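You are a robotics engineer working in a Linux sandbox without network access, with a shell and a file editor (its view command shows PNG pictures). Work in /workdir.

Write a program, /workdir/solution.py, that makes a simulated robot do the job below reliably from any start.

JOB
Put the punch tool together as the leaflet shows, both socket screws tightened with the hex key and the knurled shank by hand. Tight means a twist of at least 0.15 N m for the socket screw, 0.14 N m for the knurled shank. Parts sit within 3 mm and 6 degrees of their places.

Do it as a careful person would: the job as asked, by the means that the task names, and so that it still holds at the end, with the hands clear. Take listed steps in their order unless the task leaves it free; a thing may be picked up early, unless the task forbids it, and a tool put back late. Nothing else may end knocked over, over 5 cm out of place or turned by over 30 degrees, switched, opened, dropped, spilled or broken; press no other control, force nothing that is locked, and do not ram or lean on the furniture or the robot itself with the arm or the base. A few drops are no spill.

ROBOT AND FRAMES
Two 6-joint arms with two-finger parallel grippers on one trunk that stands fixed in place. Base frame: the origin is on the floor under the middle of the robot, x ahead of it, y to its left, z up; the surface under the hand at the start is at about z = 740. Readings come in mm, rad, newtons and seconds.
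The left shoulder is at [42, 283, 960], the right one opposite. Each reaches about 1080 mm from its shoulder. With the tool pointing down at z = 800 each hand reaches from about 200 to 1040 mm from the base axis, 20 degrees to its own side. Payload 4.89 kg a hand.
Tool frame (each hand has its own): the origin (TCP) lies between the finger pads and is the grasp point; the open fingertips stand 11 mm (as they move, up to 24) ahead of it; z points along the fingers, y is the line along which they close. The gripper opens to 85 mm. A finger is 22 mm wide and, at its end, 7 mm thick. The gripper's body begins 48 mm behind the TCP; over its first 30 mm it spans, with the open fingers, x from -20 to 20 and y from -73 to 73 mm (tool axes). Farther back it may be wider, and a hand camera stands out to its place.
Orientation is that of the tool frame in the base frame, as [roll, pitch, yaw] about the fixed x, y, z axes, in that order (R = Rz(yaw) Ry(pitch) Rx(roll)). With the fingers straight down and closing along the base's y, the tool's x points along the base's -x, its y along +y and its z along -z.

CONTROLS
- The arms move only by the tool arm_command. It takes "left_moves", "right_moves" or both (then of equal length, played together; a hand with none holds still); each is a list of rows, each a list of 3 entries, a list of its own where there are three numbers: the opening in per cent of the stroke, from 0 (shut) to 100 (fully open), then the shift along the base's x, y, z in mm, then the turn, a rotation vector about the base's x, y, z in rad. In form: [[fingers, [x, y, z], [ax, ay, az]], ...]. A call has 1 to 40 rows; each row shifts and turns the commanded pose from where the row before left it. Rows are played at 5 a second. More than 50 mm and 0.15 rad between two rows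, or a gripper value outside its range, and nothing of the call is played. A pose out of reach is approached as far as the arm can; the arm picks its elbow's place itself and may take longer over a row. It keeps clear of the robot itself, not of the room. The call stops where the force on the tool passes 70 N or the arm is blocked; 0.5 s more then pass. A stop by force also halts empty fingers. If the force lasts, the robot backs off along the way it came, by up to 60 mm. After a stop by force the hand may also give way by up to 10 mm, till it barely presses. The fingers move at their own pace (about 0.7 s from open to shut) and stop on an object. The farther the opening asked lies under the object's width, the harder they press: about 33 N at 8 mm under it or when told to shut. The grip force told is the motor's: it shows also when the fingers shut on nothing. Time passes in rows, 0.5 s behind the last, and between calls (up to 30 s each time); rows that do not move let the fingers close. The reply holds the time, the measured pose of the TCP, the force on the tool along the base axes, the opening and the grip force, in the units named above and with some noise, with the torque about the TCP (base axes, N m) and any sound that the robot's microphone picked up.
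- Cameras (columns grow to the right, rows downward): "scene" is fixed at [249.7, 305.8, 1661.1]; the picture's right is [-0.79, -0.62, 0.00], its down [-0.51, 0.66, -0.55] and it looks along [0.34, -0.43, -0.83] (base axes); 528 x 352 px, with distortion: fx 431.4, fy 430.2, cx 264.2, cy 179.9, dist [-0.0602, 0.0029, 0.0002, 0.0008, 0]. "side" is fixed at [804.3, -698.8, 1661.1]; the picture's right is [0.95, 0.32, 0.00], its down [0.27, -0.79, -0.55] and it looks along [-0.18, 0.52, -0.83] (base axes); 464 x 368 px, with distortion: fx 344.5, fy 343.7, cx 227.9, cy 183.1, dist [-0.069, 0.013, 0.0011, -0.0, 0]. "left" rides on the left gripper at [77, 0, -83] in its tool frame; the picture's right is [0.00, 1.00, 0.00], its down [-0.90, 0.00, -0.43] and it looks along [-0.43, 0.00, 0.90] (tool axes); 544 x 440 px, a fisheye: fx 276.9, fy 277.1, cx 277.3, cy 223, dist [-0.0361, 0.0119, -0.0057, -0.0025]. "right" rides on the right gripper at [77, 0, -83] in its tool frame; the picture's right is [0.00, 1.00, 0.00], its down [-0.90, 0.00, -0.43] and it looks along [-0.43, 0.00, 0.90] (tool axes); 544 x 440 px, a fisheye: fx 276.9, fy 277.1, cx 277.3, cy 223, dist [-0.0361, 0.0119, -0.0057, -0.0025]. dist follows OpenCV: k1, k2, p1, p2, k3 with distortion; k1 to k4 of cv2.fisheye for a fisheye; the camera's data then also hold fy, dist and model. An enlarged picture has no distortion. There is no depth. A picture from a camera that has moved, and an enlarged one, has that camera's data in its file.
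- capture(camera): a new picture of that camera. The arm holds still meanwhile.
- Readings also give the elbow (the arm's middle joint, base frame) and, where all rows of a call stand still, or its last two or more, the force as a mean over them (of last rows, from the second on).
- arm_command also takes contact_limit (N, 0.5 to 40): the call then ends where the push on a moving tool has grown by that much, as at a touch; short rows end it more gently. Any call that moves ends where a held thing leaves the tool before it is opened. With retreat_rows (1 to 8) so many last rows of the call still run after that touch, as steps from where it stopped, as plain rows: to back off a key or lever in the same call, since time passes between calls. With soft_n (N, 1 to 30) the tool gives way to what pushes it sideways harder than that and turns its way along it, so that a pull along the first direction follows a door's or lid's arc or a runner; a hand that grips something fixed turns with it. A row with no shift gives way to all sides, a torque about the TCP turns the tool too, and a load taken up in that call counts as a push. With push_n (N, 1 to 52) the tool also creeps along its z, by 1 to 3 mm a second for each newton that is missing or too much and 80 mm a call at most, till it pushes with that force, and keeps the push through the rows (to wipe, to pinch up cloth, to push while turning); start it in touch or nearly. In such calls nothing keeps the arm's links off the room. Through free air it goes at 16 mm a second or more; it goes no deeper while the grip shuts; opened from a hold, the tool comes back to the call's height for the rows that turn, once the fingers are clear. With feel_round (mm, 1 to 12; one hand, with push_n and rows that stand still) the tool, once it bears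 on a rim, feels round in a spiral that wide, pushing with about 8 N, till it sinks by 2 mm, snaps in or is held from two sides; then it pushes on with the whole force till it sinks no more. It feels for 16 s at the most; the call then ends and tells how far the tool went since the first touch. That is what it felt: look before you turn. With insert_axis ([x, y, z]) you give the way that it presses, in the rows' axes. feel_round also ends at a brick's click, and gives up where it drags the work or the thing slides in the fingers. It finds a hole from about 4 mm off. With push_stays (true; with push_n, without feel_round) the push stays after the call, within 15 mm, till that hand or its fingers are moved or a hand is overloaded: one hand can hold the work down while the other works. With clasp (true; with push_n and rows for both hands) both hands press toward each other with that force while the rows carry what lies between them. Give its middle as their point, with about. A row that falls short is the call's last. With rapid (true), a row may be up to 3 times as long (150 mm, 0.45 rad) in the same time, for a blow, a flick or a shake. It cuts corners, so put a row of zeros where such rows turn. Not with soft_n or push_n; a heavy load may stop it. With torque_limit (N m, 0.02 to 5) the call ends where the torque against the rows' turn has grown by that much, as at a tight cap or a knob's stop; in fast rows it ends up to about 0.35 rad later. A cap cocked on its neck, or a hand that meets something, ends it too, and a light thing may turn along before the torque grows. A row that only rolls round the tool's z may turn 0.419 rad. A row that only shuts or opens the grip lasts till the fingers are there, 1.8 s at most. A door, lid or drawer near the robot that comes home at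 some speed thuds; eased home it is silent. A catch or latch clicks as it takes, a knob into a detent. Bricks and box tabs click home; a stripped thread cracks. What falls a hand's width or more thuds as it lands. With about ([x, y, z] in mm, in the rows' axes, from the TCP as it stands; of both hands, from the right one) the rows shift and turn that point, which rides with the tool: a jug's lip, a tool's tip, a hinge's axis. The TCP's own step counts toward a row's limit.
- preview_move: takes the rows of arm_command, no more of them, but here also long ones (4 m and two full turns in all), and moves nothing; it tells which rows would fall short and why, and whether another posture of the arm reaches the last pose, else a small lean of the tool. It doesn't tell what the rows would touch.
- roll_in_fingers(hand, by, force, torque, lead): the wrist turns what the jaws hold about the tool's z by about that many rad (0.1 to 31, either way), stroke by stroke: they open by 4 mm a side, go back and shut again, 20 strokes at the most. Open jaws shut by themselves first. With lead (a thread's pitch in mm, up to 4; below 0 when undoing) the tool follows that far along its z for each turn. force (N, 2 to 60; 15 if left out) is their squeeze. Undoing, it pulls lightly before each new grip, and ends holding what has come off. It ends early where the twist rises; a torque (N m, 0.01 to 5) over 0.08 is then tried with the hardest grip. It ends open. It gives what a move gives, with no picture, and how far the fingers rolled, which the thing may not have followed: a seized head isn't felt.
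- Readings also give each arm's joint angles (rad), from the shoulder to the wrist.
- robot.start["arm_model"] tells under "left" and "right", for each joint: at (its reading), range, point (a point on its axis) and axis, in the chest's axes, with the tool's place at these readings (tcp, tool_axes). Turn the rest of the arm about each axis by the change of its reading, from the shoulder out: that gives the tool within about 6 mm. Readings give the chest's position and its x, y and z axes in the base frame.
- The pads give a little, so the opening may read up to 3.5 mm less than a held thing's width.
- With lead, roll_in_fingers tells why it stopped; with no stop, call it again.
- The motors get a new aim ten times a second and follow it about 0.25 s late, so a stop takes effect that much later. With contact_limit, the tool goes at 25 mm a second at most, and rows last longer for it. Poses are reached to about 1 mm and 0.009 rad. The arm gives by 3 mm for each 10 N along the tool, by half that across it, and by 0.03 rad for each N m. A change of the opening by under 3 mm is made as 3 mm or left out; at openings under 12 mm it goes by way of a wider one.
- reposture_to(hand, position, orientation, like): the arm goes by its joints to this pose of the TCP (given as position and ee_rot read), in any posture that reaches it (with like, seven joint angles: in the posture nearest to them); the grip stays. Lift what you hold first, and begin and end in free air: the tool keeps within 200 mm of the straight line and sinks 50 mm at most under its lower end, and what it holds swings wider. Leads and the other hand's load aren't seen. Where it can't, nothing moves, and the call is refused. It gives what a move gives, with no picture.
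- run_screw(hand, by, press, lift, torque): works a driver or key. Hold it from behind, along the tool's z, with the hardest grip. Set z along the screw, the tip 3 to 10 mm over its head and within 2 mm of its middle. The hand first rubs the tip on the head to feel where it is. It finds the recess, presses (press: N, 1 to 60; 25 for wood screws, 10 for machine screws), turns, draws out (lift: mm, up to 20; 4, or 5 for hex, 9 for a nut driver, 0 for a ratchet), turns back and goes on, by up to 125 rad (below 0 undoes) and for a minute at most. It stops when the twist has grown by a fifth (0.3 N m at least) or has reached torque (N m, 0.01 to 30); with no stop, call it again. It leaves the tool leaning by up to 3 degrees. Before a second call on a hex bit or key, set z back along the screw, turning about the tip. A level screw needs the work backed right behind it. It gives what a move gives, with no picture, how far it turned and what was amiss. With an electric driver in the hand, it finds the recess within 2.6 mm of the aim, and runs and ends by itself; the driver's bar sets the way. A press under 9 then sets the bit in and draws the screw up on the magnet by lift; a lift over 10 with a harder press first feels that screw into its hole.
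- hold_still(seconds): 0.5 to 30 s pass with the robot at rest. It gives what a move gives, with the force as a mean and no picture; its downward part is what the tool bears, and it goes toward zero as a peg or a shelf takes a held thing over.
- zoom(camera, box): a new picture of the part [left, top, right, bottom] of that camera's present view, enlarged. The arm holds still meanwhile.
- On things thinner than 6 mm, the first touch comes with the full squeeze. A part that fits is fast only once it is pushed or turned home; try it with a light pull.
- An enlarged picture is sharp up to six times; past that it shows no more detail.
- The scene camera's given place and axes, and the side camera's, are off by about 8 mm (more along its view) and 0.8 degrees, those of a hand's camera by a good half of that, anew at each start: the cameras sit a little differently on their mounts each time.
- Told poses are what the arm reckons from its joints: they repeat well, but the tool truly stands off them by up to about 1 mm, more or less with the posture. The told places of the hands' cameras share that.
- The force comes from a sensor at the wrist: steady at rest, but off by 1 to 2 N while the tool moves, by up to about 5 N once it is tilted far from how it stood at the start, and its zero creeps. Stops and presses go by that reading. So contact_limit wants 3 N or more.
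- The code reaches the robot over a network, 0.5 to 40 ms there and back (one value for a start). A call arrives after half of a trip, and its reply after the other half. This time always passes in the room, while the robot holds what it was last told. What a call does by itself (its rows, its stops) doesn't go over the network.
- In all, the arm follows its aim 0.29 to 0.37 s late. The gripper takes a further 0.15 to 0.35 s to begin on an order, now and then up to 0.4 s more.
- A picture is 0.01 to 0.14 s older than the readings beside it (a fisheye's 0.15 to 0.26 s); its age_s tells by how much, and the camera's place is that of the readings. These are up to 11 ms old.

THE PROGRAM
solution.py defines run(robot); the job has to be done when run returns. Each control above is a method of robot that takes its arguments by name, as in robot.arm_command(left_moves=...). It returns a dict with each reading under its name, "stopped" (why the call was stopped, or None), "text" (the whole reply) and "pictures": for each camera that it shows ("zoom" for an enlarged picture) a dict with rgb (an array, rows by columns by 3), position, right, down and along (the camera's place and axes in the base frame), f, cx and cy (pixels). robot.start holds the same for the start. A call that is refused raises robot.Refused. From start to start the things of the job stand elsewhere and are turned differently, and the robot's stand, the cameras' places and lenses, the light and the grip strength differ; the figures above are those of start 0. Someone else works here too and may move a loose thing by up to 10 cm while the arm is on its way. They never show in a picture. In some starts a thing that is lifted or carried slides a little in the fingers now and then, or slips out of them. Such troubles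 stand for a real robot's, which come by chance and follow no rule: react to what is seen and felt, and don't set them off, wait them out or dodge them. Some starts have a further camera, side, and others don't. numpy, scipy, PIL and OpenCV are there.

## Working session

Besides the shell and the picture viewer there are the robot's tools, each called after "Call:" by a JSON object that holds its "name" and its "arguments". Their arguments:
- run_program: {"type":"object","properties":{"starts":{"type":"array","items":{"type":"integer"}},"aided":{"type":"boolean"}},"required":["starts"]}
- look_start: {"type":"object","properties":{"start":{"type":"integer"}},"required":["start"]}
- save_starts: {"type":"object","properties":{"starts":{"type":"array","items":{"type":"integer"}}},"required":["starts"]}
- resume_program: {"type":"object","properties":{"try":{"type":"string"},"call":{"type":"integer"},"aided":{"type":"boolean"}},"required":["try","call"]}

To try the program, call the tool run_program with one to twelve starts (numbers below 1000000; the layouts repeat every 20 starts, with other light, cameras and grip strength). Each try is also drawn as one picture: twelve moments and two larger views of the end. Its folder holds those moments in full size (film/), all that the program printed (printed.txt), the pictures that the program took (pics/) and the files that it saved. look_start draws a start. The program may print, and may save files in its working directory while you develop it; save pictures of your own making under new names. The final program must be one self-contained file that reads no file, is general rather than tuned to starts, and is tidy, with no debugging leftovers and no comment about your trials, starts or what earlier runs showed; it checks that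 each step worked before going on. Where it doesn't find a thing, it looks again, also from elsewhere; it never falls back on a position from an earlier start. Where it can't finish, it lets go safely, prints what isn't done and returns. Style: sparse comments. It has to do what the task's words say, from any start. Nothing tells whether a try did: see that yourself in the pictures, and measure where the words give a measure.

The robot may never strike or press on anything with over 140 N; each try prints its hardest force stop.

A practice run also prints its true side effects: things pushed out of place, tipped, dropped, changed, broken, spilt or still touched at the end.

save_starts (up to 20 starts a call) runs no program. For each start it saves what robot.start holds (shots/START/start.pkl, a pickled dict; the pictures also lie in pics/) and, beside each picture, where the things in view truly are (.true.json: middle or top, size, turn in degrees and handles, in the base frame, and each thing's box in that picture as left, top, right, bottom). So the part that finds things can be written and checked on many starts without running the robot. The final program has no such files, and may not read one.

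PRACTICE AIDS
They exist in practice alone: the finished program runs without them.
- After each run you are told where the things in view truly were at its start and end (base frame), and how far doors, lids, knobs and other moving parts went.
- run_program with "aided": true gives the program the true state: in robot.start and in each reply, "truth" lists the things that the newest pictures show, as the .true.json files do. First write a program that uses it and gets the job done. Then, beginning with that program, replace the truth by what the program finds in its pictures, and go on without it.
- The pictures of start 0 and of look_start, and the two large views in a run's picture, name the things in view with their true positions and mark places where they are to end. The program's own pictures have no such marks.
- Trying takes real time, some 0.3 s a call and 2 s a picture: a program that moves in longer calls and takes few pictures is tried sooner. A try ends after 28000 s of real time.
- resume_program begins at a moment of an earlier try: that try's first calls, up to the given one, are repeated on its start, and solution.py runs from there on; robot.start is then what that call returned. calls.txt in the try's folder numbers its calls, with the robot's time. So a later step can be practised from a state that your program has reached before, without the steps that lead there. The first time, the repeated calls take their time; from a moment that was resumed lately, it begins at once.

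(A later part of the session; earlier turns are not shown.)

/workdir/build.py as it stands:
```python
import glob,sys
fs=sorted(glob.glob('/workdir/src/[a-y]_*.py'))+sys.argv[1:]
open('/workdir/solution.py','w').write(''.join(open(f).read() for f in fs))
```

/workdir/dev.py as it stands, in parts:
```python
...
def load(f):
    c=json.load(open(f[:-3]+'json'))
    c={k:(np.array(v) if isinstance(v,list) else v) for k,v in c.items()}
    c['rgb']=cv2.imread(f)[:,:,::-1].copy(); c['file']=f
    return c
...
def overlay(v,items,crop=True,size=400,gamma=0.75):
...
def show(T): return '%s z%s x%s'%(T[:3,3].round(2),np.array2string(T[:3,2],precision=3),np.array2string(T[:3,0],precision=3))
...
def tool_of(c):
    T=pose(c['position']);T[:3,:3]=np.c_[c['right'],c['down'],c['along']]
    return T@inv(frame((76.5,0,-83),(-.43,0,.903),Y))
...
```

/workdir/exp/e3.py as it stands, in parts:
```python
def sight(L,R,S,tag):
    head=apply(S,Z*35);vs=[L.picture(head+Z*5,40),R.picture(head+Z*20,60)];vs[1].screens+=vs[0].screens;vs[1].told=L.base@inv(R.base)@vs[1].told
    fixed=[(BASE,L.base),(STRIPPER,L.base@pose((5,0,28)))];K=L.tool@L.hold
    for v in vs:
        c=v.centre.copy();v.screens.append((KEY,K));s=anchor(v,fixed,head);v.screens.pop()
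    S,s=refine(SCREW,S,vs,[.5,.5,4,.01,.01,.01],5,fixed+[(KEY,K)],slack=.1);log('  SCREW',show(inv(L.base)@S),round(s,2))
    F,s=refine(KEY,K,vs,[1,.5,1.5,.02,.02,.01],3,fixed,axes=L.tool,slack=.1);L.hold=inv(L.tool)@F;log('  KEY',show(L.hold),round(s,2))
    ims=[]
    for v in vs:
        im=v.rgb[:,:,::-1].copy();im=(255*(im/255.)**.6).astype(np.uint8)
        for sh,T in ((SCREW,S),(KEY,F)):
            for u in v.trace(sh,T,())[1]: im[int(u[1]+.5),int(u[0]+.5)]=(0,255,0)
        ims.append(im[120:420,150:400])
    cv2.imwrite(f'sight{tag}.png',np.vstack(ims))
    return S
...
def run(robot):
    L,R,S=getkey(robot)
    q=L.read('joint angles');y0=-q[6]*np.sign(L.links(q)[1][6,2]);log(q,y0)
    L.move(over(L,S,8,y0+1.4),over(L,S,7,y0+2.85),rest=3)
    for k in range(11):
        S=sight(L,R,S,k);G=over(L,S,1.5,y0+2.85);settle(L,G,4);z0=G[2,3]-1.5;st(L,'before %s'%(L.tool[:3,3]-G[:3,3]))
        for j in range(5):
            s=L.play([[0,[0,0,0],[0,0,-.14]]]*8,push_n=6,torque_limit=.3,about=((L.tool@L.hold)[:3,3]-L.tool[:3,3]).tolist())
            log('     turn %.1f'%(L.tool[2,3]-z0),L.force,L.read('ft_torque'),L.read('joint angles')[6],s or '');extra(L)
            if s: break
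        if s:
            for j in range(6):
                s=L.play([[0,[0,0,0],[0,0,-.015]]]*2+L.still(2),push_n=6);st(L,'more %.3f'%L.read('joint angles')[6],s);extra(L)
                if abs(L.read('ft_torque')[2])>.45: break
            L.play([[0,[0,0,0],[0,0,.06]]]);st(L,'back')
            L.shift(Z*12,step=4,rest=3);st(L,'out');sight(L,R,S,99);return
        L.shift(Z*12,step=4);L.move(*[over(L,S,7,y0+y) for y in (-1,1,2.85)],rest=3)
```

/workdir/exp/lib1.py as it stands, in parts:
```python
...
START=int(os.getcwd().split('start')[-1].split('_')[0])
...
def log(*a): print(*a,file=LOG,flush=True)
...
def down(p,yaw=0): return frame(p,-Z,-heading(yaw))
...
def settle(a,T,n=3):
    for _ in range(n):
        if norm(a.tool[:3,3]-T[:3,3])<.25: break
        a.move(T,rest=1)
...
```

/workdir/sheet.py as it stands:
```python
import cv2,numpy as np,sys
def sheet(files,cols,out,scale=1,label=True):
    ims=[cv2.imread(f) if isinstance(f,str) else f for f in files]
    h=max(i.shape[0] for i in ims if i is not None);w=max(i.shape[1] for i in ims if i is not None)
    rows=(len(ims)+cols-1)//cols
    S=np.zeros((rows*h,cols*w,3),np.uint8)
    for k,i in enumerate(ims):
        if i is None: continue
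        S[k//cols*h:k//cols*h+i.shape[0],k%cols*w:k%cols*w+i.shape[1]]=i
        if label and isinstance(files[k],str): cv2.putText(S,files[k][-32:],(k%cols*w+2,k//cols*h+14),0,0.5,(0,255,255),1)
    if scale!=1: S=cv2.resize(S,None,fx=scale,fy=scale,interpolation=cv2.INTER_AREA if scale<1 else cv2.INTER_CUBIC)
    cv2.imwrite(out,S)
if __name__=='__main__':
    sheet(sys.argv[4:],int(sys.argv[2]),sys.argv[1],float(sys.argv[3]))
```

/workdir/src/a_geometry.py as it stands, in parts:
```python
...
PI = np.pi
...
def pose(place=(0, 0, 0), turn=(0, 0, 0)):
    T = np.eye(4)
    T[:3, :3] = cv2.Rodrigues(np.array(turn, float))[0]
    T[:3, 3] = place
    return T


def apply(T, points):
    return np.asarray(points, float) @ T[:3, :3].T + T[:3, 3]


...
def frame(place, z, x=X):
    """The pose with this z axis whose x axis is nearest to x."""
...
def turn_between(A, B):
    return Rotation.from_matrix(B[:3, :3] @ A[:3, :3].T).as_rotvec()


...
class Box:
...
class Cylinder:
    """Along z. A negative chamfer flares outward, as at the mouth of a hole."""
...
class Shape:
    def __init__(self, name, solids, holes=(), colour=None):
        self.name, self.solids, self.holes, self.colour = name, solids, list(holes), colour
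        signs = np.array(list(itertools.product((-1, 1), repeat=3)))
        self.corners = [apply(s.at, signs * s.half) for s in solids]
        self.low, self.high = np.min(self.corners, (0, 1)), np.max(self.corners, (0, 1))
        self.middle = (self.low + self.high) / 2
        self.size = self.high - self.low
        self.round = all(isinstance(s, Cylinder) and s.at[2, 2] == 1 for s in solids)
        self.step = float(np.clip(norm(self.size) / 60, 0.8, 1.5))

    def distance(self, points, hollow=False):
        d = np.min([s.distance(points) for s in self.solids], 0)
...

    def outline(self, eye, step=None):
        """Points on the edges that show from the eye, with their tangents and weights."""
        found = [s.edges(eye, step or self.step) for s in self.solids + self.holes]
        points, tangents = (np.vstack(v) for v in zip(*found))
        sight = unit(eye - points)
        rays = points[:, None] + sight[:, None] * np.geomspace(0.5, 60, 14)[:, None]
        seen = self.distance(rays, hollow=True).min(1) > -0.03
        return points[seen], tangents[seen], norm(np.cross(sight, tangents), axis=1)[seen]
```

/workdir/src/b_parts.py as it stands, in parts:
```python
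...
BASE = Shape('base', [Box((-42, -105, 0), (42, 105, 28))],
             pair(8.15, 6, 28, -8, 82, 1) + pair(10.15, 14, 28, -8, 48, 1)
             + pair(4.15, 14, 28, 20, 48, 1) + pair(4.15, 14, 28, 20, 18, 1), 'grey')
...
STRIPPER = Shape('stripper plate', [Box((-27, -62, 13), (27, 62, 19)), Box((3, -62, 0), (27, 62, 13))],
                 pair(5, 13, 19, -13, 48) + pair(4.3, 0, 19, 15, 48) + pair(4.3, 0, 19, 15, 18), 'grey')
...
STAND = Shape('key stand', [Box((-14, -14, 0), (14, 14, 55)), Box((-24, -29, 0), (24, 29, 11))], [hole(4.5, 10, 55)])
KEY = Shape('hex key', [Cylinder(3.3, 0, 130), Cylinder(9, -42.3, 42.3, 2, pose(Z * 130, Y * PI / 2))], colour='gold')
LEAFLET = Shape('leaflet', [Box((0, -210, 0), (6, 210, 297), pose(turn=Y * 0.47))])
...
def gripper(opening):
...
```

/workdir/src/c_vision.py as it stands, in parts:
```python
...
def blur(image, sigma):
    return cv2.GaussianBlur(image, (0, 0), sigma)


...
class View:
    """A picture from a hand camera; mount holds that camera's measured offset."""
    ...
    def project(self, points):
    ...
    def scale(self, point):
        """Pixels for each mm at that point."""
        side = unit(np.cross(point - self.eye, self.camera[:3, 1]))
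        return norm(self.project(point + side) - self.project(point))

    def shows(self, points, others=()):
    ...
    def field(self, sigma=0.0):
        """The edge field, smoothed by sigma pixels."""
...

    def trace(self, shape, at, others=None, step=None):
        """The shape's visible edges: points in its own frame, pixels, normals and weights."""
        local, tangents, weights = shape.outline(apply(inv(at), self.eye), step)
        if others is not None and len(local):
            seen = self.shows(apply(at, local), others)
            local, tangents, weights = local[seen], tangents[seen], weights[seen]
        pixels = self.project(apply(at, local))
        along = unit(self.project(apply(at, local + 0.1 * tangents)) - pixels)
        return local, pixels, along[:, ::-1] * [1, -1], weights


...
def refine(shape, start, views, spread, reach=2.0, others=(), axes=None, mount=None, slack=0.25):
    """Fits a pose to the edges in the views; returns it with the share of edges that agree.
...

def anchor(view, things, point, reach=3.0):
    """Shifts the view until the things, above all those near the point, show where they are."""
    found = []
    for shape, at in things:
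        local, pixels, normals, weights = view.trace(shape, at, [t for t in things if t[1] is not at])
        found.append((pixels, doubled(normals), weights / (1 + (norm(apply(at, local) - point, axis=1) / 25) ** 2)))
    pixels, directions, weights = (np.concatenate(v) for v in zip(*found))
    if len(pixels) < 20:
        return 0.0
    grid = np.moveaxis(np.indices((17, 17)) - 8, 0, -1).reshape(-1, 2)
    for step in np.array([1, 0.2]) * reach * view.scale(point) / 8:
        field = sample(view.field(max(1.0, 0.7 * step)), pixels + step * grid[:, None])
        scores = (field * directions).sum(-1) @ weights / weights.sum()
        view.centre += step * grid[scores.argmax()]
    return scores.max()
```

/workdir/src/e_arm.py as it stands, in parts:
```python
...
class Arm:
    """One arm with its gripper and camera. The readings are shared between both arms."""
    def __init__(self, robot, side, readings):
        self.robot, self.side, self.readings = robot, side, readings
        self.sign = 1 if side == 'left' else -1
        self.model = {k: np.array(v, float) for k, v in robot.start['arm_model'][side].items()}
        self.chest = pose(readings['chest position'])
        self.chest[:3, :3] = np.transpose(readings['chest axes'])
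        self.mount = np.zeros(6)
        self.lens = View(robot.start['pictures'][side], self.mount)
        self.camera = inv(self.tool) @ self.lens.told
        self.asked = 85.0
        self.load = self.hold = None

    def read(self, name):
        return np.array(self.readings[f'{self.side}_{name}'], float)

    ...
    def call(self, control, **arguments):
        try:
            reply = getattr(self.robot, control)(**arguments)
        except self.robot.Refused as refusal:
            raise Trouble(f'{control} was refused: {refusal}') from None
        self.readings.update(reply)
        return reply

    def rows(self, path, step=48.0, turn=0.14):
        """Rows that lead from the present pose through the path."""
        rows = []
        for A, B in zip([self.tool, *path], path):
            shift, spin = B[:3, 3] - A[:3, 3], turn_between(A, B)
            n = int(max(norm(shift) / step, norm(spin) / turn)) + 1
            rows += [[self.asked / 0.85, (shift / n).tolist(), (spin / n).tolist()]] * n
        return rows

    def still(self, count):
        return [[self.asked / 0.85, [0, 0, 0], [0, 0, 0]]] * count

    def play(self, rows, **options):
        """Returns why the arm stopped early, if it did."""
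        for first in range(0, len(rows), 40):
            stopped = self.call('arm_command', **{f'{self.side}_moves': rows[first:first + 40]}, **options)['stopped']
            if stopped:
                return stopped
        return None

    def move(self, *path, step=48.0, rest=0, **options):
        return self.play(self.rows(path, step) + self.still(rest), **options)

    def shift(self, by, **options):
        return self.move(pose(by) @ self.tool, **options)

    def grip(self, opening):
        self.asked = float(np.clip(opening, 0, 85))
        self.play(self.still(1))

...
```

```bash
cd /workdir; sed 's/  */ /g' runs/015_start3/log.txt | cut -c1-200 | tail -n +5
```

```text
[0.59 0.74 0. 1.06 1.81 1.57 0.58] -0.585
 SCREW [ 19.98 -17.19 27.7 ] z[-0.012 0.002 1. ] 0.55
 KEY [ 2.33 -2.51 129.23] z[-0.017 0.02 -1. ] 0.27
 before [-0.04 0.08 0.05] t 462.9 [ 621.8 -116.2 933.1] F [ 0.8 -1.1 0.1] T [ 0.18 0.11 -0.02] op 17.6 40.9 
 turn -0.1 [-1.3 -1.2 6.1] [ 0.2 0.16 -0.01] 1.724 
 turn -0.3 [-0.8 0.1 4.7] [ 0.22 0.03 -0.02] 0.609 
 turn -0.2 [ 1. -0.6 5.9] [ 0.25 -0.07 0.02] -0.513 
 turn -0.4 [ 2.1 -0.4 5.3] [ 0.23 -0.13 0. ] -1.623 
 turn -0.4 [ 2.2 -1.4 6. ] [ 0. -0.15 0. ] -2.747 
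 SCREW [ 20.04 -17.39 27.6 ] z[-0.015 -0.003 1. ] 0.54
 KEY [ 4.31 -0.76 130.27] z[-0.035 0.008 -0.999] 0.25
 before [ 0.1 1.53 -0.28] t 491.2 [ 622. -112.5 933.7] F [ 0.5 -0.9 -0.5] T [ 0.14 0.07 -0.01] op 17.2 40.8 
 turn -7.2 [-1.4 0.3 -0.8] [ 0.14 0.09 -0.01] 1.721 
 turn -16.6 [-1. -0.8 5. ] [ 0.17 0.26 -0.01] 0.6 
 turn -17.2 [-0.5 0.8 4.8] [0.34 0.17 0.01] -0.513 
 turn -17.3 [1.4 0.9 4.5] [ 0.37 -0.05 0.03] -1.623 
 turn -18.0 [ 2.1 -0.5 4.1] [ 0.21 -0.1 0.02] -2.756 
 SCREW [ 20.06 -17.35 27.59] z[-0.015 -0.002 1. ] 0.5
 KEY [ 6.01 5.81 133.52] z[-0.061 -0.034 -0.998] 0.36
 before [0.94 1.16 0.17] t 519.5 [ 626.8 -107.3 937.4] F [ 0.1 -1.4 -1.4] T [ 0.22 -0.02 0. ] op 17.2 40.8 
 turn -18.7 [-1.3 -1. -1. ] [ 0.14 0.08 -0.02] 1.723 
 turn -21.4 [-1. -2. 5.8] [0.01 0.19 0.02] 0.611 
 turn -21.7 [-0.4 -0.7 3.7] [0.32 0.21 0.01] -0.494 
 turn -22.0 [-0.2 0.2 3.6] [ 0.43 -0.16 0.03] -1.618 
 turn -22.0 [0.8 0.6 7.2] [ 0.33 -0.17 0.03] -2.752 
 SCREW [ 20.44 -16.74 27.35] z[-0.02 -0.004 1. ] 0.54
 KEY [ 11.32 6. 135.79] z[-0.1 -0.032 -0.994] 0.38
 before [-0.43 0.31 -0.05] t 547.8 [ 622.4 -103.4 939.2] F [ 0.9 -1.2 -1.1] T [0.19 0.12 0.01] op 17.2 40.5 
 turn -19.9 [ 0.7 -1.6 -0.5] [0.24 0.1 0.01] 1.714 
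 turn -24.8 [-0.7 -2.6 5.6] [0.18 0.31 0.01] 0.606 
 turn -25.1 [-1.2 -1. 4.2] [0.4 0.19 0.05] -0.49 
 turn -25.7 [-0.2 0.4 4.4] [0.55 0.01 0.03] -1.607 
 turn -26.2 [1.1 0.6 5.5] [ 0.36 -0.16 0.06] -2.751 
 SCREW [ 20.48 -16.68 27.5 ] z[-0.023 -0.012 1. ] 0.5
 KEY [ 16.1 5.69 135.77] z[-0.138 -0.03 -0.99 ] 0.18
 before [ 0.33 0.26 -0.08] t 575.9 [ 619.8 -100.2 939.3] F [ 0.4 -0.9 -0.8] T [0.14 0.04 0.02] op 17.2 40.6 
 turn -18.3 [ 0.2 -0.6 -0.7] [0.09 0.02 0. ] 1.716 
 turn -27.4 [ 0.8 -2.2 5.6] [-0.02 0.29 0.02] 0.607 
 turn -28.1 [-1.1 -2.2 5.8] [0.3 0.43 0.08] -0.485 
 turn -28.6 [-0.4 -0.7 5.3] [0.59 0.27 0.08] -1.597 
 turn -37.0 [ 2.2 -1.2 -0.1] [ 0.27 -0.29 0.03] -2.74 
 SCREW [ 20.64 -16.26 27.35] z[-0.023 -0.015 1. ] 0.49
 KEY [ 25.65 6.78 134.21] z[-0.198 -0.039 -0.98 ] 0.21
 before [-0.16 0. 0.33] t 604.0 [614.2 -92.1 938. ] F [ 0.3 -1.3 -0.4] T [0.21 0.03 0. ] op 17.2 40.8 
 turn -15.3 [-0.4 -3.3 -0.8] [-0.12 0.13 0.01] 1.695 
 turn -27.2 [-2.8 -1. 1.3] [0.13 0.36 0.03] 0.597 
 turn -27.7 [ 0.3 -3.2 5.6] [0.24 0.25 0.03] -0.49 
 turn -28.1 [-1.3 -2.1 5. ] [0.4 0.09 0.04] -1.6 
 turn -28.3 [-0.3 -0.2 4.8] [ 0.31 -0.01 0.03] -2.745 
 SCREW [ 20.4 -16.38 27.5 ] z[-0.02 -0.02 1. ] 0.49
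 KEY [ 31.68 11.22 133.77] z[-0.244 -0.07 -0.967] 0.24
 before [-0.18 -0.78 0.62] t 632.0 [613.6 -85.7 938. ] F [ 0.8 -1.6 -0.9] T [0.25 0.11 0. ] op 17.2 40.4 
 turn -13.6 [1.6 0.4 7. ] [ 0. 0.13 -0.01] 1.684 
 turn -13.4 [ 1.3 -2.3 5.2] [0.13 0.2 0.03] 0.593 
 turn -21.8 [0.2 0.6 0.6] [0.38 0.26 0.03] -0.475 
 turn -29.8 [-2.1 -2.3 7.5] [0.5 0.08 0.05] -1.587 
 turn -30.2 [-0.7 -0.1 5.3] [ 0.35 -0.01 0.02] -2.744 
 SCREW [ 20.57 -16.04 27.28] z[-0.015 -0.027 1. ] 0.47
 KEY [ 36.39 6.2 131.98] z[-0.28 -0.033 -0.959] 0.26
 before [0.07 0.3 0.54] t 660.1 [607.3 -84.1 935.9] F [ 0. -1.7 -0.5] T [0.27 0.01 0. ] op 17.2 40.7 
 turn -13.0 [ 1.3 -0.1 5.3] [-0.04 0.04 0.02] 1.677 
 turn -19.6 [-1.6 -1.5 0.8] [0.23 0.59 0.02] 0.59 
 turn -27.2 [-0.5 0.7 0.7] [0.49 0.41 0.07] -0.48 
 turn -31.0 [-1.7 -1.8 5.9] [0.46 0.14 0.09] -1.578 
 turn -32.2 [ 0.6 -0.1 3.7] [ 0.26 -0.2 0.07] -2.737 
 SCREW [ 20.43 -16.2 27.44] z[-0.015 -0.029 0.999] 0.5
 KEY [ 38.29 5.49 132.94] z[-0.295 -0.024 -0.955] 0.16
 before [ 0.06 -0.67 0.42] t 688.1 [605.4 -84.3 936.9] F [ 0.2 -1. -1.6] T [0.17 0.03 0. ] op 17.6 40.2 
 turn -19.1 [-1. -1.3 -0.9] [ 0.22 -0.14 0. ] 1.681 
 turn -32.4 [ 3.4 -1.7 5. ] [-0.03 0.34 0.05] 0.586 
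 turn -32.9 [-0.1 -2.4 4.4] [0.22 0.27 0.05] -0.483 
 turn -34.1 [ 0.1 -1.9 4.1] [0.33 0.15 0.03] -1.583 
 turn -38.0 [ 0.5 -1.3 -1.8] [ 0.23 0.08 -0.02] -2.737 
 SCREW [ 20.39 -16.15 27.33] z[-0.007 -0.03 1. ] 0.53
 KEY [ 39.25 5.04 135.01] z[-0.302 -0.021 -0.953] 0.11
 before [-0.22 0.98 -0.94] t 716.2 [604.4 -82.2 937.5] F [ 0.2 -1.7 -0.6] T [ 0.26 -0.01 -0.01] op 17.2 40.8 
 turn -19.8 [ 0.8 -1.5 0.2] [0.22 0.11 0.01] 1.684 
 turn -36.0 [ 0.9 -1.2 -0.7] [0.17 0.12 0. ] 0.597 
 turn -38.4 [ 1.1 -2.9 3.3] [0.32 0.35 0.05] -0.471 
 turn -38.9 [-0.7 -1.8 5. ] [0.37 0.12 0.05] -1.567 
 turn -40.3 [ 0.9 -0.3 1.4] [0.22 0.01 0.01] -2.253 stopped in row 7 (left hand): the torque grew by the amount asked; the commanded pose is now the measured one
 TEXT stopped in row 7 (left hand): the torque grew by the amount asked; the commanded pose is now the measured one
 more -2.272 t 728.5 [ 581.7 -121.9 896.2] F [-2.7 0.9 6.5] T [0.69 0.11 0.24] op 17.2 40.6 
 more -2.299 t 730.0 [ 581.4 -120.7 896.4] F [-3.7 1.7 6.4] T [0.78 0.07 0.3 ] op 17.2 40.2 
 more -2.334 t 731.4 [ 581.2 -120.5 896.8] F [-2.8 2.2 5.8] T [0.8 0.22 0.32] op 17.2 41.2 
 more -2.372 t 732.9 [ 582.5 -121.3 896.8] F [-0.2 0.3 3.8] T [ 0.5 -0.1 0.11] op 17.2 40.8 
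 more -2.393 t 734.3 [ 582.3 -121.8 896.3] F [ 0.2 -0.2 5.5] T [ 0.69 -0.04 0.13] op 17.2 40.8 
 more -2.426 t 735.8 [ 582.6 -121.9 896.3] F [-0.7 0.2 5.9] T [ 0.61 -0.15 0.12] op 17.2 41.2 
 back t 736.6 [ 582.2 -122. 896. ] F [ 0.8 -2.2 5.2] T [ 0.24 -0.29 -0.11] op 17.2 40.8 
 out t 738.7 [ 581.5 -120.8 905.4] F [ 0.9 -0.5 -0.8] T [ 0.09 0.13 -0.02] op 17.2 40.6 
 SCREW [ 20.19 -16.22 27.53] z[-0.019 -0.03 0.999] 0.56
 KEY [ 43.76 3.74 134.72] z[-0.323 -0.012 -0.946] 0.16
```

```bash
cd /workdir && ls runs/015_start3/pics | grep png | head -9; python3 sheet.py /tmp/a.png 5 .7 $(ls runs/015_start3/pics/*zoom.png | sed -n 4,7p) runs/015_start3/sight0.png
```

```text
310_zoom.png
315_zoom.png
317_zoom.png
333_zoom.png
334_zoom.png
345_zoom.png
346_zoom.png
360_zoom.png
361_zoom.png
```

View /tmp/a.png

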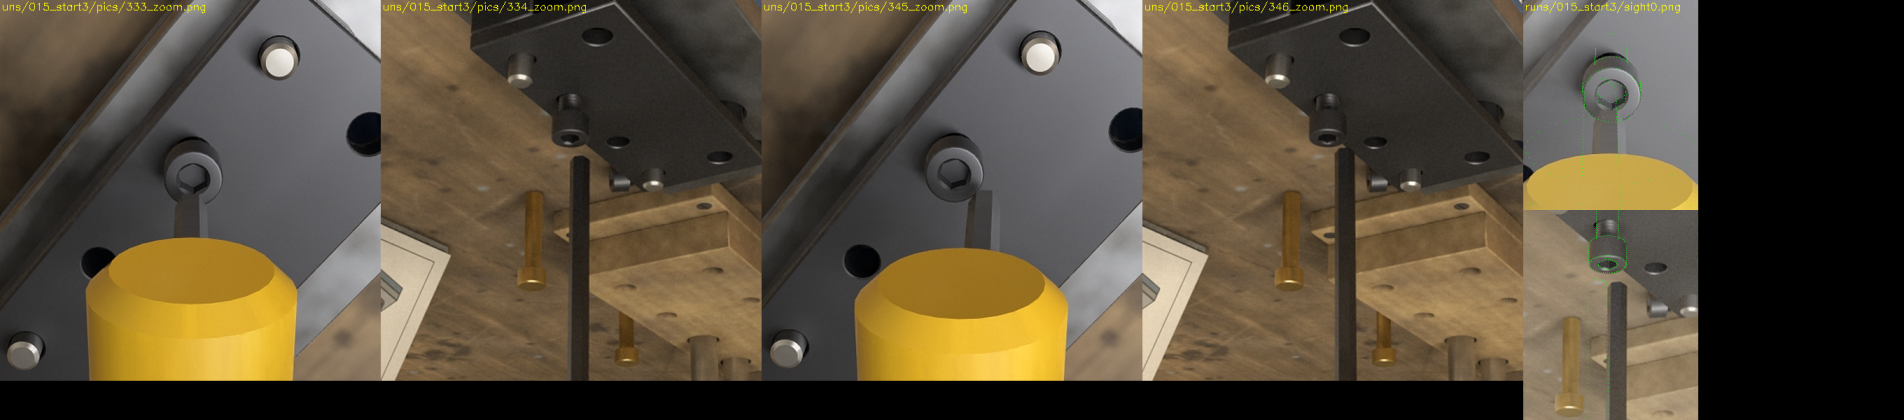

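```bash
cd /workdir && python3 - <<'E'
s=open('src/c_vision.py').read()
s=s.replace('''    def trace(self, shape, at, others=None, step=None):
        """The shape's visible edges: points in its own frame, pixels, normals and weights."""
        local, tangents, weights = shape.outline(apply(inv(at), self.eye), step)
        if others is not None and len(local):
            seen = self.shows(apply(at, local), others)
            local, tangents, weights = local[seen], tangents[seen], weights[seen]
        pixels = self.project(apply(at, local))
''','''    def near(self, radius):
        """For each of eight directions, the clearest edge within about that many pixels."""
        key = 'near', int(np.clip(radius, 0, 20))
        if key not in self.fields:
            turns = np.arange(8) * PI / 4
            along = self.field() @ np.float32([np.cos(turns), np.sin(turns)])
            along = np.maximum(2 * along - norm(self.field(), axis=2, keepdims=True), 0)
            self.fields[key] = blur(cv2.dilate(along, np.ones((2 * key[1] + 1,) * 2)), 0.3 + key[1] / 2)
        return self.fields[key]

    def edges(self, shape, at, others):
        """The shape's edges that show: points and tangents in its own frame, and weights."""
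        local, tangents, weights = shape.outline(apply(inv(at), self.eye))
        seen = self.shows(apply(at, local), others) if len(local) else []
        return local[seen], tangents[seen], weights[seen]

    def support(self, poses, local, tangents, weights, radius):
        """For each pose, the weight of those edges that have a match within the radius."""
        some = slice(None, None, len(local) // 110 + 1)
        pixels, ahead = (self.project(p[some] @ poses[:, :3, :3].transpose(0, 2, 1) + poses[:, None, :3, 3])
                         for p in (local, local + 0.1 * tangents))
        du, dv = np.moveaxis(ahead - pixels, -1, 0)
        direction = np.round(np.arctan2(-du, dv) * 8 / PI).astype(int) % 8
        cells = np.clip(np.round(pixels), 0, np.array(self.rgb.shape[1::-1]) - 1).astype(int)
        inside = (abs(cells - pixels) < 1).all(-1)
        return (self.near(radius)[cells[..., 1], cells[..., 0], direction] * inside) @ weights[some] * some.step

    def trace(self, shape, at, others=()):
        """The shape's edges that show: points in its own frame, pixels, normals and weights."""
        local, tangents, weights = self.edges(shape, at, others)
        pixels = self.project(apply(at, local))
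''')
s=s.replace('''

def anchor(''','''

def search(shape, start, views, spread, others=(), axes=None, slack=0.25):
    """As refine, but first tries thousands of poses, so that start may be far off."""
    axes = pose(apply(start, shape.middle)) if axes is None else axes
    random = np.random.default_rng(0)
    kept, best = np.zeros((1, 6)), start
    for jitter, width, keep in ((1.2, 1.3, 60), (0.4, 0.8, 20), (0.15, 0.5, 10), (0.06, 0.3, 1)):
        tried = np.vstack([kept, random.choice(kept, 2500) + jitter * random.normal(size=(2500, 6))])
        moves = np.tile(pose(), (len(tried), 1, 1))
        moves[:, :3, 3] = (tried * spread)[:, :3]
        moves[:, :3, :3] = Rotation.from_rotvec((tried * spread)[:, 3:]).as_matrix()
        poses = axes @ moves @ inv(axes) @ start
        scores = -0.002 * (tried ** 2).sum(1)
        for view in views:
            local, tangents, weights = view.edges(shape, best, others)
            radius = width * view.scale(apply(best, shape.middle))
            scores += view.support(poses, local, tangents, weights, radius) / (weights.sum() + 20) / len(views)
        kept, best = tried[np.argsort(-scores)[:keep]], poses[scores.argmax()]
    return refine(shape, best, views, spread, 1.0, others, axes, slack=slack)


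def anchor(''')
open('src/c_vision.py','w').write(s)
s=open('src/a_geometry.py').read()
s=s.replace("def outline(self, eye, step=None):","def outline(self, eye):").replace("s.edges(eye, step or self.step)","s.edges(eye, self.step)")
s=s.replace("np.geomspace(0.5, 60, 14)[:, None]\n","self.depths\n").replace("0.8, 1.5))\n","0.8, 1.5))\n        self.depths = np.r_[np.geomspace(0.5, 12, 9), np.arange(17, min(140, norm(self.size)), 7)][:, None]\n")
open('src/a_geometry.py','w').write(s)
E
cat > t4.py <<'E'
from dev import *
out=[]
S=pickle.load(open('runs/015_start3/state.pkl','rb'))
Lb,Rb=S['left'][1],S['right'][1]
def pair_(run,n,h,op):
    o='left' if h=='right' else 'right'
    c=load(f'runs/{run}/pics/{n:03}_zoom.png');tool=tool_of(c)
    vs=[View(c,S[h][0],[(gripper(op),tool)]),View(load(f'runs/{run}/pics/{n+1:03}_zoom.png'),S[o][0],[(gripper(op),tool)])]
    vs[1].told=S[h][1]@inv(S[o][1])@vs[1].told
    return vs,tool
for n in (333,345,360):
    vs,tool=pair_('015_start3',n,'left',17.5);fixed=[(BASE,Lb),(STRIPPER,Lb@pose((5,0,28)))]
    for v in vs: c=v.centre.copy();print(anchor(v,fixed,apply(Lb,(20,-18,60))),v.centre-c)
    t=time.time();F,s=search(KEY,tool@frame(Z*130,-Z),vs,[1,.5,2,.04,.04,.01],fixed,tool,.1);print(show(inv(tool)@F),s,time.time()-t)
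    out+=[overlay(v,[(KEY,F)],False,330) for v in vs]
vs,tool=pair_('009_start3',188,'right',54)
t=time.time();F,s=search(STRIPPER,tool@frame((0,0,27),-Z,-Y if tool[0,1]<0 else Y),vs,[4,.4,4,.05,.1,.01],(),tool@pose(Z*12),.3);print(show(inv(tool)@F),s,time.time()-t)
out+=[overlay(v,[(STRIPPER,F)],False,330) for v in vs]
sheet(out,4,'/tmp/a.png')
E
python3 t4.py
```

```text
0.3153355710760303 [ 0.96 -6.26]
0.37143305772109914 [-3.43 -3.12]
[ -3.47  -2.23 129.05] z[ 0.007  0.019 -1.   ] x[1.    0.001 0.007] 0.6488410485992709 0.6452772617340088
0.3571643591648652 [-0.48 -3.87]
0.37687576566467934 [-3.43 -3.12]
[ -0.52   3.38 128.76] z[-0.013 -0.023 -1.   ] x[ 1.     0.    -0.013] 0.6485784861958116 0.5876855850219727
0.36275196308229035 [-0.48 -3.87]
0.38894858989717557 [-3.12 -3.12]
[  7.11   5.93 126.76] z[-0.072 -0.043 -0.996] x[ 0.997  0.    -0.072] 0.5827300038937735 0.6718502044677734
[-0.51 -0.63 32.02] z[ 0.009  0.029 -1.   ] x[-0.003  1.     0.029] 0.5867417308489704 0.8207817077636719
```

View /tmp/a.png

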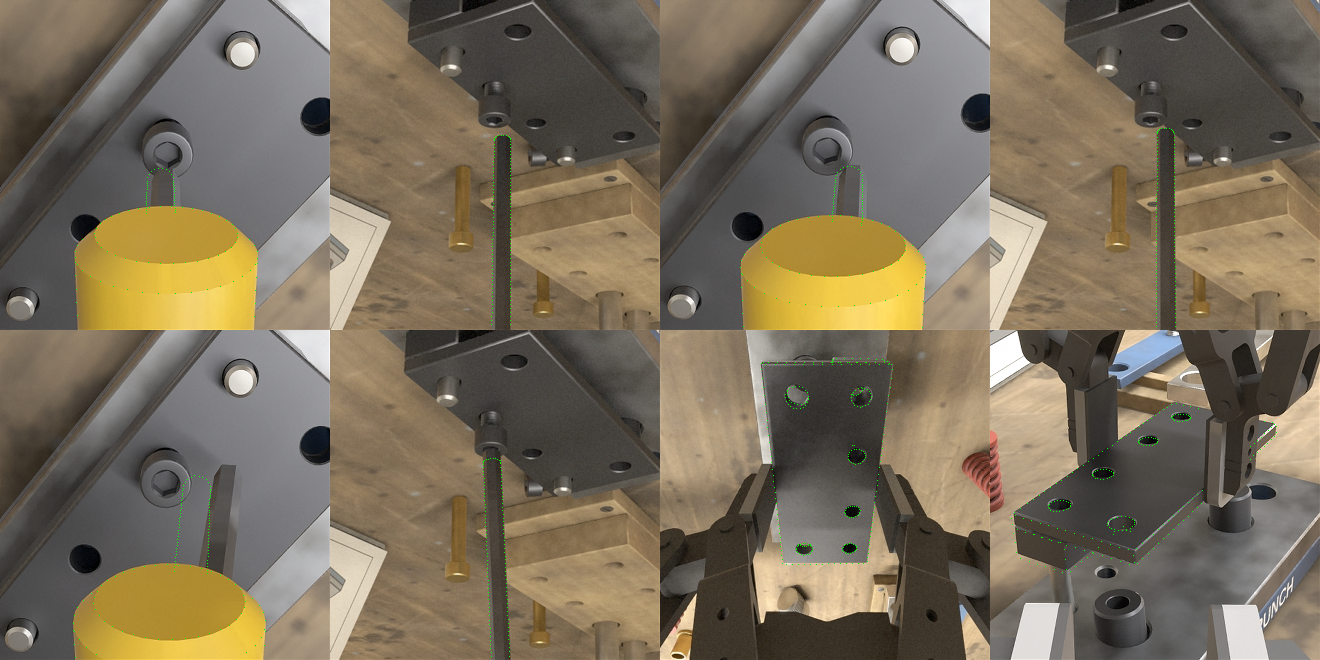

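```bash
cd /workdir && cat > exp/e4.py <<'E'
def run(robot):
    rd=dict(robot.start);L=Arm(robot,'left',rd);L.grip(20)
    L.move(down((628,-60,980)),rest=3);D=[]
    rs=np.random.default_rng(START)
    def go(d,w=(0,0,0),rest=1):
        L.play([[L.asked/.85,list(map(float,d)),list(map(float,w))]]+L.still(rest));D.append(np.r_[d,w,L.tool[:3,3],turn_between(down((0,0,0)),L.tool),L.read('joint angles')])
    go((0,0,0))
    for ax in (X,Y):
        for k in range(12): go(ax*.2)
        for k in range(12): go(-ax*.2)
    for k in range(3): go((0,0,0),rest=5)
    for k in range(8): go(-Z*1.5)
    for k in range(8): go(Z*1.5)
    for k in range(10): go(Z*6+X*.2);go(-Z*6)
    for k in range(40): go(rs.normal(size=3)*2)
    np.save('D.npy',D)
E
python3 build.py exp/lib1.py exp/e4.py
```

```text
(no output)
```

Call:
{"name": "run_program", "arguments": {"starts": [15], "aided": true}}

```text
start 15: the program ran to its end; ended at 134 s after 130 calls; force stops 0; side effects: none; picture: runs/016_start15/film.png
truly, at the start (base frame, mm): stripper plate middle [332.0, -80.0, 749.0], turned -21.0 degrees; punch bar middle [648.0, -430.0, 766.0], turned -90.0 degrees; head plate middle [712.0, -430.0, 769.0], turned -90.0 degrees; guide pillar middle [665.0, 190.0, 809.0], turned -90.0 degrees; dowel pin middle [615.0, 190.0, 773.0], turned -90.0 degrees; die button middle [506.0, -449.0, 752.0], turned -117.0 degrees; die spring middle [667.0, -125.0, 760.0], turned 177.0 degrees; guide bush middle [877.0, -390.0, 752.0], turned -42.0 degrees; round punch middle [741.0, 68.0, 765.0], turned -91.0 degrees; guide pillar middle [665.0, 140.0, 809.0], turned -90.0 degrees; dowel pin middle [615.0, 140.0, 773.0], turned -90.0 degrees; die button middle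 [705.0, -210.0, 752.0], turned -64.0 degrees; die spring middle [528.0, -500.0, 760.0], turned -78.0 degrees; guide bush middle [416.0, -561.0, 752.0], turned 103.0 degrees; round punch middle [698.0, -41.0, 765.0], turned -143.0 degrees; socket screw middle [615.0, 90.0, 771.0], turned -90.0 degrees
truly, at the end (base frame, mm): stripper plate middle [332.0, -80.0, 749.0], turned -21.0 degrees; punch bar middle [648.0, -430.0, 766.0], turned -90.0 degrees; head plate middle [712.0, -430.0, 769.0], turned -90.0 degrees; guide pillar middle [665.0, 190.0, 809.0], turned -90.0 degrees; dowel pin middle [615.0, 190.0, 773.0], turned -90.0 degrees; die button middle [506.0, -449.0, 752.0], turned -117.0 degrees; die spring middle [667.0, -125.0, 760.0], turned 177.0 degrees; guide bush middle [877.0, -390.0, 752.0], turned -42.0 degrees; round punch middle [741.0, 68.0, 765.0], turned -91.0 degrees; guide pillar middle [665.0, 140.0, 809.0], turned -90.0 degrees; dowel pin middle [615.0, 140.0, 773.0], turned -90.0 degrees; die button middle [705.0, -210.0, 752.0], turned -64.0 degrees; die spring middle [528.0, -500.0, 760.0], turned -78.0 degrees; guide bush middle [416.0, -561.0, 752.0], turned 103.0 degrees; round punch middle [698.0, -41.0, 765.0], turned -143.0 degrees; socket screw middle [615.0, 90.0, 771.0], turned -90.0 degrees
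```

```bash
cd /workdir && python3 - <<'E'
import numpy as np,cv2
D=np.load('runs/016_start15/D.npy');aim=D[:,:3].cumsum(0);m=D[:,6:9]-D[0,6:9]
im=np.full((1000,1400,3),255,np.uint8)
def pl(v,y0,k,c):
    cv2.line(im,(0,y0),(1400,y0),(200,200,200));p=np.c_[np.arange(len(v))*10.5+10,y0-k*v].astype(np.int32);cv2.polylines(im,[p],False,c,1,16)
    for u in p: cv2.circle(im,tuple(map(int,u)),2,c,-1)
for i in range(2): pl(aim[:88,i],110+120*i,35,(0,0,0));pl(m[:88,i],110+120*i,35,(0,0,255))
for i,c in enumerate(((0,0,255),(0,160,0),(255,0,0))): pl((m-aim)[:,i],360+i*130,50,c);pl(D[:,9+i],850,15000,c)
cv2.imwrite('/tmp/a.png',im);print((m-aim)[88:].std(0),D[88:,9:12].std(0))
E
```

```text
[0.32814776 0.33557029 0.29022704] [4.97493613e-04 3.96167579e-07 1.44291328e-10]
```

View /tmp/a.png

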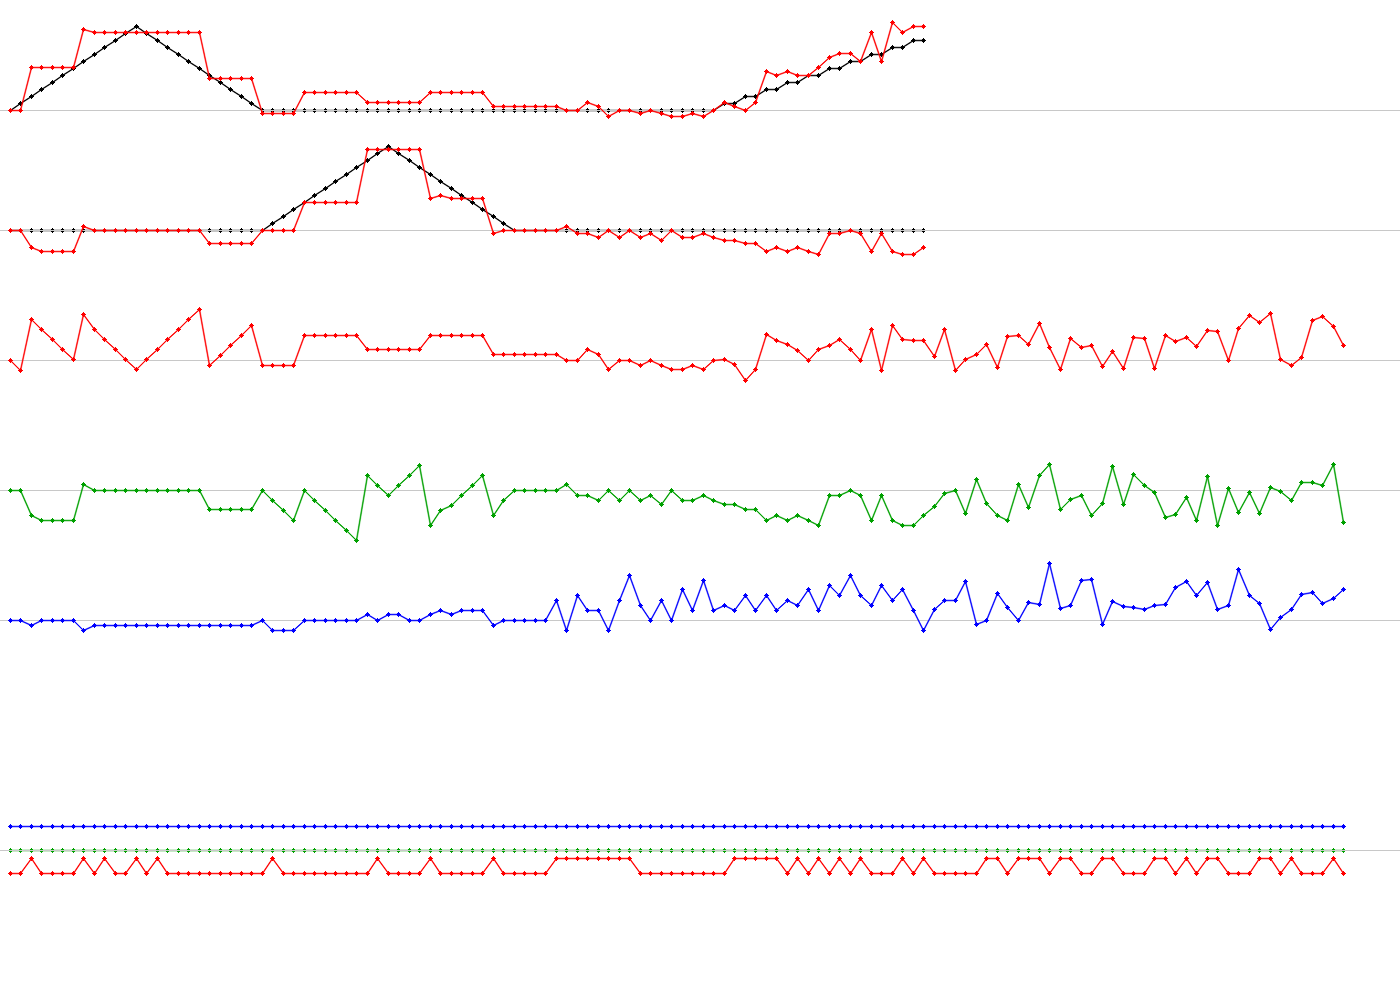

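```bash
cd /workdir && python3 - <<'E'
s=open('src/e_arm.py').read()
s=s.replace("        self.asked = 85.0\n","        self.aim, self.asked = self.tool, 85.0\n")
s=s.replace("zip([self.tool, *path], path)","zip([self.aim, *path], path)")
s=s.replace('''        self.readings.update(reply)
        return reply
''','''        self.readings.update(reply)
        # The arm stops in steps of about a millimetre, so its aim is reckoned from the rows.
        place = self.aim[:3, 3] + np.sum([row[1] for row in arguments.get(f'{self.side}_moves', ())], 0)
        miss = self.read('position') - place
        self.aim = pose(-0.8 * miss * (abs(miss) < 1.2)) @ self.tool
        return reply
''')
s=s.replace("return self.move(pose(by) @ self.tool, **options)","return self.move(pose(by) @ self.aim, **options)")
open('src/e_arm.py','w').write(s)
s=open('src/a_geometry.py').read()
s=s.replace("holes=(), colour=None):","holes=(), colour=None, step=None):").replace("self.step = float(","self.step = step or float(")
open('src/a_geometry.py','w').write(s)
s=open('src/b_parts.py').read()
s=s.replace("KEY = Shape('hex key', [Cylinder(3.3, 0, 130), ","BLADE = Shape('blade', [Box((-2.95, -1.7, 0), (2.95, 1.7, 125), pose(turn=Z * k * PI / 3)) for k in range(3)], step=0.4)\nKEY = Shape('hex key', [Cylinder(3.3, 0, 130), ")
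open('src/b_parts.py','w').write(s)
s=open('exp/e3.py').read()
s=s.replace("F,s=refine(KEY,K,vs,[1,.5,1.5,.02,.02,.01],3,fixed,axes=L.tool,slack=.1);","F,s=search(KEY,K,vs,[1.5,.5,2,.04,.03,.01],fixed,L.tool,.1);log('  key',show(inv(L.tool)@F),round(s,2));F,s=search(BLADE,F,vs,[.2,.2,.7,.005,.005,.01],[(Shape('h',KEY.solids[1:]),F)],L.tool,.1);")
s=s.replace("settle(L,G,4);z0","L.move(G,rest=1);z0").replace("push_n=6,torque","push_n=4,torque").replace("            if s: break\n","            if s or L.tool[2,3]-z0<-9: break\n").replace("range(11)","range(9)")
open('exp/e3.py','w').write(s)
E
python3 build.py exp/lib1.py exp/e3.py
```

```text
(no output)
```

Call:
{"name": "resume_program", "arguments": {"try": "010_start3", "call": 269}}

```text
start 3: the program ran to its end; ended at 670 s after 112 calls; force stops 0; side effects: pt key is still touched; picture: runs/017_start3/film.png
truly, at the start (base frame, mm): stripper plate middle [485.0, -54.0, 749.0], turned 118.0 degrees; punch bar middle [702.0, -381.0, 766.0], turned -87.0 degrees; head plate middle [762.0, -380.0, 769.0], turned -90.0 degrees; guide pillar middle [715.0, 240.0, 809.0], turned -90.0 degrees; dowel pin middle [665.0, 240.0, 773.0], turned -90.0 degrees; die button middle [507.0, -399.0, 752.0], turned -174.0 degrees; die spring middle [441.0, -321.0, 760.0], turned -25.0 degrees; guide bush middle [416.0, -432.0, 752.0], turned 86.0 degrees; round punch middle [750.0, 158.0, 765.0], turned -117.0 degrees; guide pillar middle [715.0, 190.0, 809.0], turned -90.0 degrees; dowel pin middle [665.0, 190.0, 773.0], turned -90.0 degrees; die button middle [419.0, -206.0, 752.0], turned -101.0 degrees; die spring middle [751.0, -138.0, 760.0], turned 77.0 degrees; guide bush middle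 [595.0, -510.0, 752.0], turned 140.0 degrees; round punch middle [732.0, 24.0, 765.0], turned -170.0 degrees; socket screw middle [717.0, 91.0, 772.0], turned -138.0 degrees
truly, at the end (base frame, mm): stripper plate middle [613.0, -101.0, 777.0], turned -90.0 degrees; punch bar middle [702.0, -381.0, 766.0], turned -87.0 degrees; head plate middle [762.0, -380.0, 769.0], turned -90.0 degrees; guide pillar middle [715.0, 240.0, 809.0], turned -90.0 degrees; dowel pin middle [628.0, -52.0, 774.0], turned -91.0 degrees; die button middle [600.0, -148.0, 766.0], turned -174.0 degrees; die spring middle [441.0, -321.0, 760.0], turned -25.0 degrees; guide bush middle [416.0, -432.0, 752.0], turned 86.0 degrees; round punch middle [750.0, 158.0, 765.0], turned -117.0 degrees; guide pillar middle [715.0, 190.0, 809.0], turned -90.0 degrees; dowel pin middle [628.0, -148.0, 777.0], turned -90.0 degrees; die button middle [600.0, -52.0, 766.0], turned -102.0 degrees; die spring middle [751.0, -138.0, 760.0], turned 77.0 degrees; guide bush middle [595.0, -510.0, 752.0], turned 140.0 degrees; round punch middle [732.0, 24.0, 765.0], turned -170.0 degrees; socket screw middle [628.0, -118.0, 777.0], turned -158.0 degrees
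```

```bash
cd /workdir; sed 's/  */ /g; s/ F \[.*//' runs/017_start3/log.txt | cut -c1-120 | tail -n +6 | awk '/^ turn/{printf " | %s T%s",$2,$(NF-1);next}{printf "\n%s",$0}'; grep -e more -e back runs/017_start3/log.txt | cut -c1-120;  python3 sheet.py /tmp/a.png 9 .8 runs/017_start3/sight?.png
```

```text
 SCREW [ 19.71 -17.01 27.37] z[-0.006 0.009 1. ] 0.5
 key [ -4.89 -0.26 136.91] z[ 0.006 0.006 -1. ] 0.62
 KEY [ -4.92 -0.29 137.31] z[ 0.006 0.007 -1. ] 0.54
 before [-0.05 -0.38 -0.4 ] t 465.6 [ 628.1 -120.4 940.4] | -0.6 T-0.02] | -5.7 T0.03] | -5.9 T0.01] | -6.2 T0.01] | -6.3 T0.02]
 SCREW [ 20.16 -16.88 27.03] z[-0.013 0.007 1. ] 0.49
 key [ -8.96 0.54 135.63] z[ 0.041 -0.003 -0.999] 0.69
 KEY [ -8.8 0.78 135.73] z[ 0.04 -0.005 -0.999] 0.58
 before [ 0.83 -0.47 -0.07] t 492.1 [ 632.5 -122.7 938.8] | -5.0 T-0.02] | -4.9 T] | -5.4 T0.01] | -5.6 T] | -6.0 T0.01]
 SCREW [ 20.29 -17.23 25.68] z[-0.022 0.005 1. ] 0.5
 key [-11.92 11.71 134.78] z[ 0.065 -0.085 -0.994] 0.75
 KEY [-11.5 12.23 134.56] z[ 0.061 -0.088 -0.994] 0.59
 before [-0.29 0.4 0.56] t 519.2 [ 641.7 -117. 936.9] | -0.7 T-0.02] | -4.2 T-0.01] | -4.3 T0.02] | -5.2 T0.03] | -5.5 T0.02]
 SCREW [ 20.45 -16.93 24.98] z[-0.028 0.006 1. ] 0.46
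 key [-14.17 15.49 133.79] z[ 0.082 -0.114 -0.99 ] 0.71
 KEY [-14. 15.85 133.95] z[ 0.081 -0.117 -0.99 ] 0.55
 before [-0.83 0.04 -0.23] t 545.7 [ 645.5 -116.6 934.8] | -1.4 T-0.02] | -1.8 T-0.04] | -3.2 T-0.02] | -3.8 T0.01] | -6.1 T0.04]
 SCREW [ 20.46 -17.25 23.85] z[-0.029 0.004 1. ] 0.44
 key [-17.56 25.05 134.15] z[ 0.107 -0.188 -0.976] 0.72
 KEY [-17.51 25.1 134.23] z[ 0.107 -0.188 -0.976] 0.55
 before [-0.32 -1.59 0.31] t 572.6 [ 655.3 -115.4 934.5] | -3.4 T-0.04] | -4.0 T] | -4.3 T-0.02] | -4.9 T0.02] | -5.3 T0.01]
 SCREW [ 20.48 -17.42 23.24] z[-0.035 0.003 0.999] 0.46
 key [-19.86 29.38 132.99] z[ 0.127 -0.221 -0.967] 0.73
 KEY [-19.91 29.3 133. ] z[ 0.127 -0.22 -0.967] 0.57
 before [ 0.27 -0.15 -0.04] t 599.8 [ 660.5 -113.3 932.3] | -3.4 T-0.06] | -4.1 T-0.09] | -5.0 T-0.04] | -5.7 T0.04] | -5.9 T0.01]
 SCREW [ 20.66 -18.21 22.13] z[-0.039 -0.008 0.999] 0.52
 key [-21.28 30.41 133.11] z[ 0.139 -0.228 -0.964] 0.73
 KEY [-21.21 30.42 133.14] z[ 0.139 -0.228 -0.964] 0.57
 before [-0.73 -0.11 -0.06] t 626.9 [ 661.2 -114.7 931.3] | -3.3 T-0.03] | -3.9 T-0.09] | -4.9 T-0.08] | -5.2 T0.01] | -5.0 T0.01]
 SCREW [ 20.77 -17.49 20.79] z[-0.043 -0.004 0.999] 0.52
 key [-23.49 35.43 131.63] z[ 0.154 -0.266 -0.952] 0.72
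 KEY [-23.47 35.38 131.72] z[ 0.154 -0.265 -0.952] 0.59
 before [ 0.23 -0.38 0.21] t 654.0 [ 667.4 -112.7 928.8] | -2.4 T-0.03] | -3.5 T-0.09] | -4.7 T] | -5.2 Tasked;
 TEXT stopped in row 6 (left hand): the torque grew by the amount asked; the commanded pose is now the measured one
 more -1.178 t 664.1 [595.9 -83.4 921.8]
 more -1.210 t 665.6 [596.7 -82.6 921.7]
 more -1.225 t 667.0 [596.3 -84. 922. ]
 back t 667.9 [595.1 -84.6 921.8]
 out t 670.0 [595.2 -84.6 931.1]
 SCREW [ 20.85 -16.06 20.17] z[-0.037 -0.015 0.999] 0.53
 key [-26.58 37.24 133.81] z[ 0.185 -0.292 -0.938] 0.69
 KEY [-25.51 37.51 134.2 ] z[ 0.178 -0.292 -0.94 ] 0.66   more -1.178 t 664.1 [595.9 -83.4 921.8] F [0.  1.5 6.2] T [ 0.34 -0.03  0.07] op 17.6 40.9 
   more -1.210 t 665.6 [596.7 -82.6 921.7] F [0.9 1.9 4.6] T [ 0.27 -0.13  0.1 ] op 17.6 40.9 
   more -1.225 t 667.0 [596.3 -84.  922. ] F [0.2 2.2 6.7] T [0.37 0.   0.48] op 17.6 40.6 
   back t 667.9 [595.1 -84.6 921.8] F [-0.6  1.5  6. ] T [ 0.15  0.19 -0.01] op 17.6 40.4 
```

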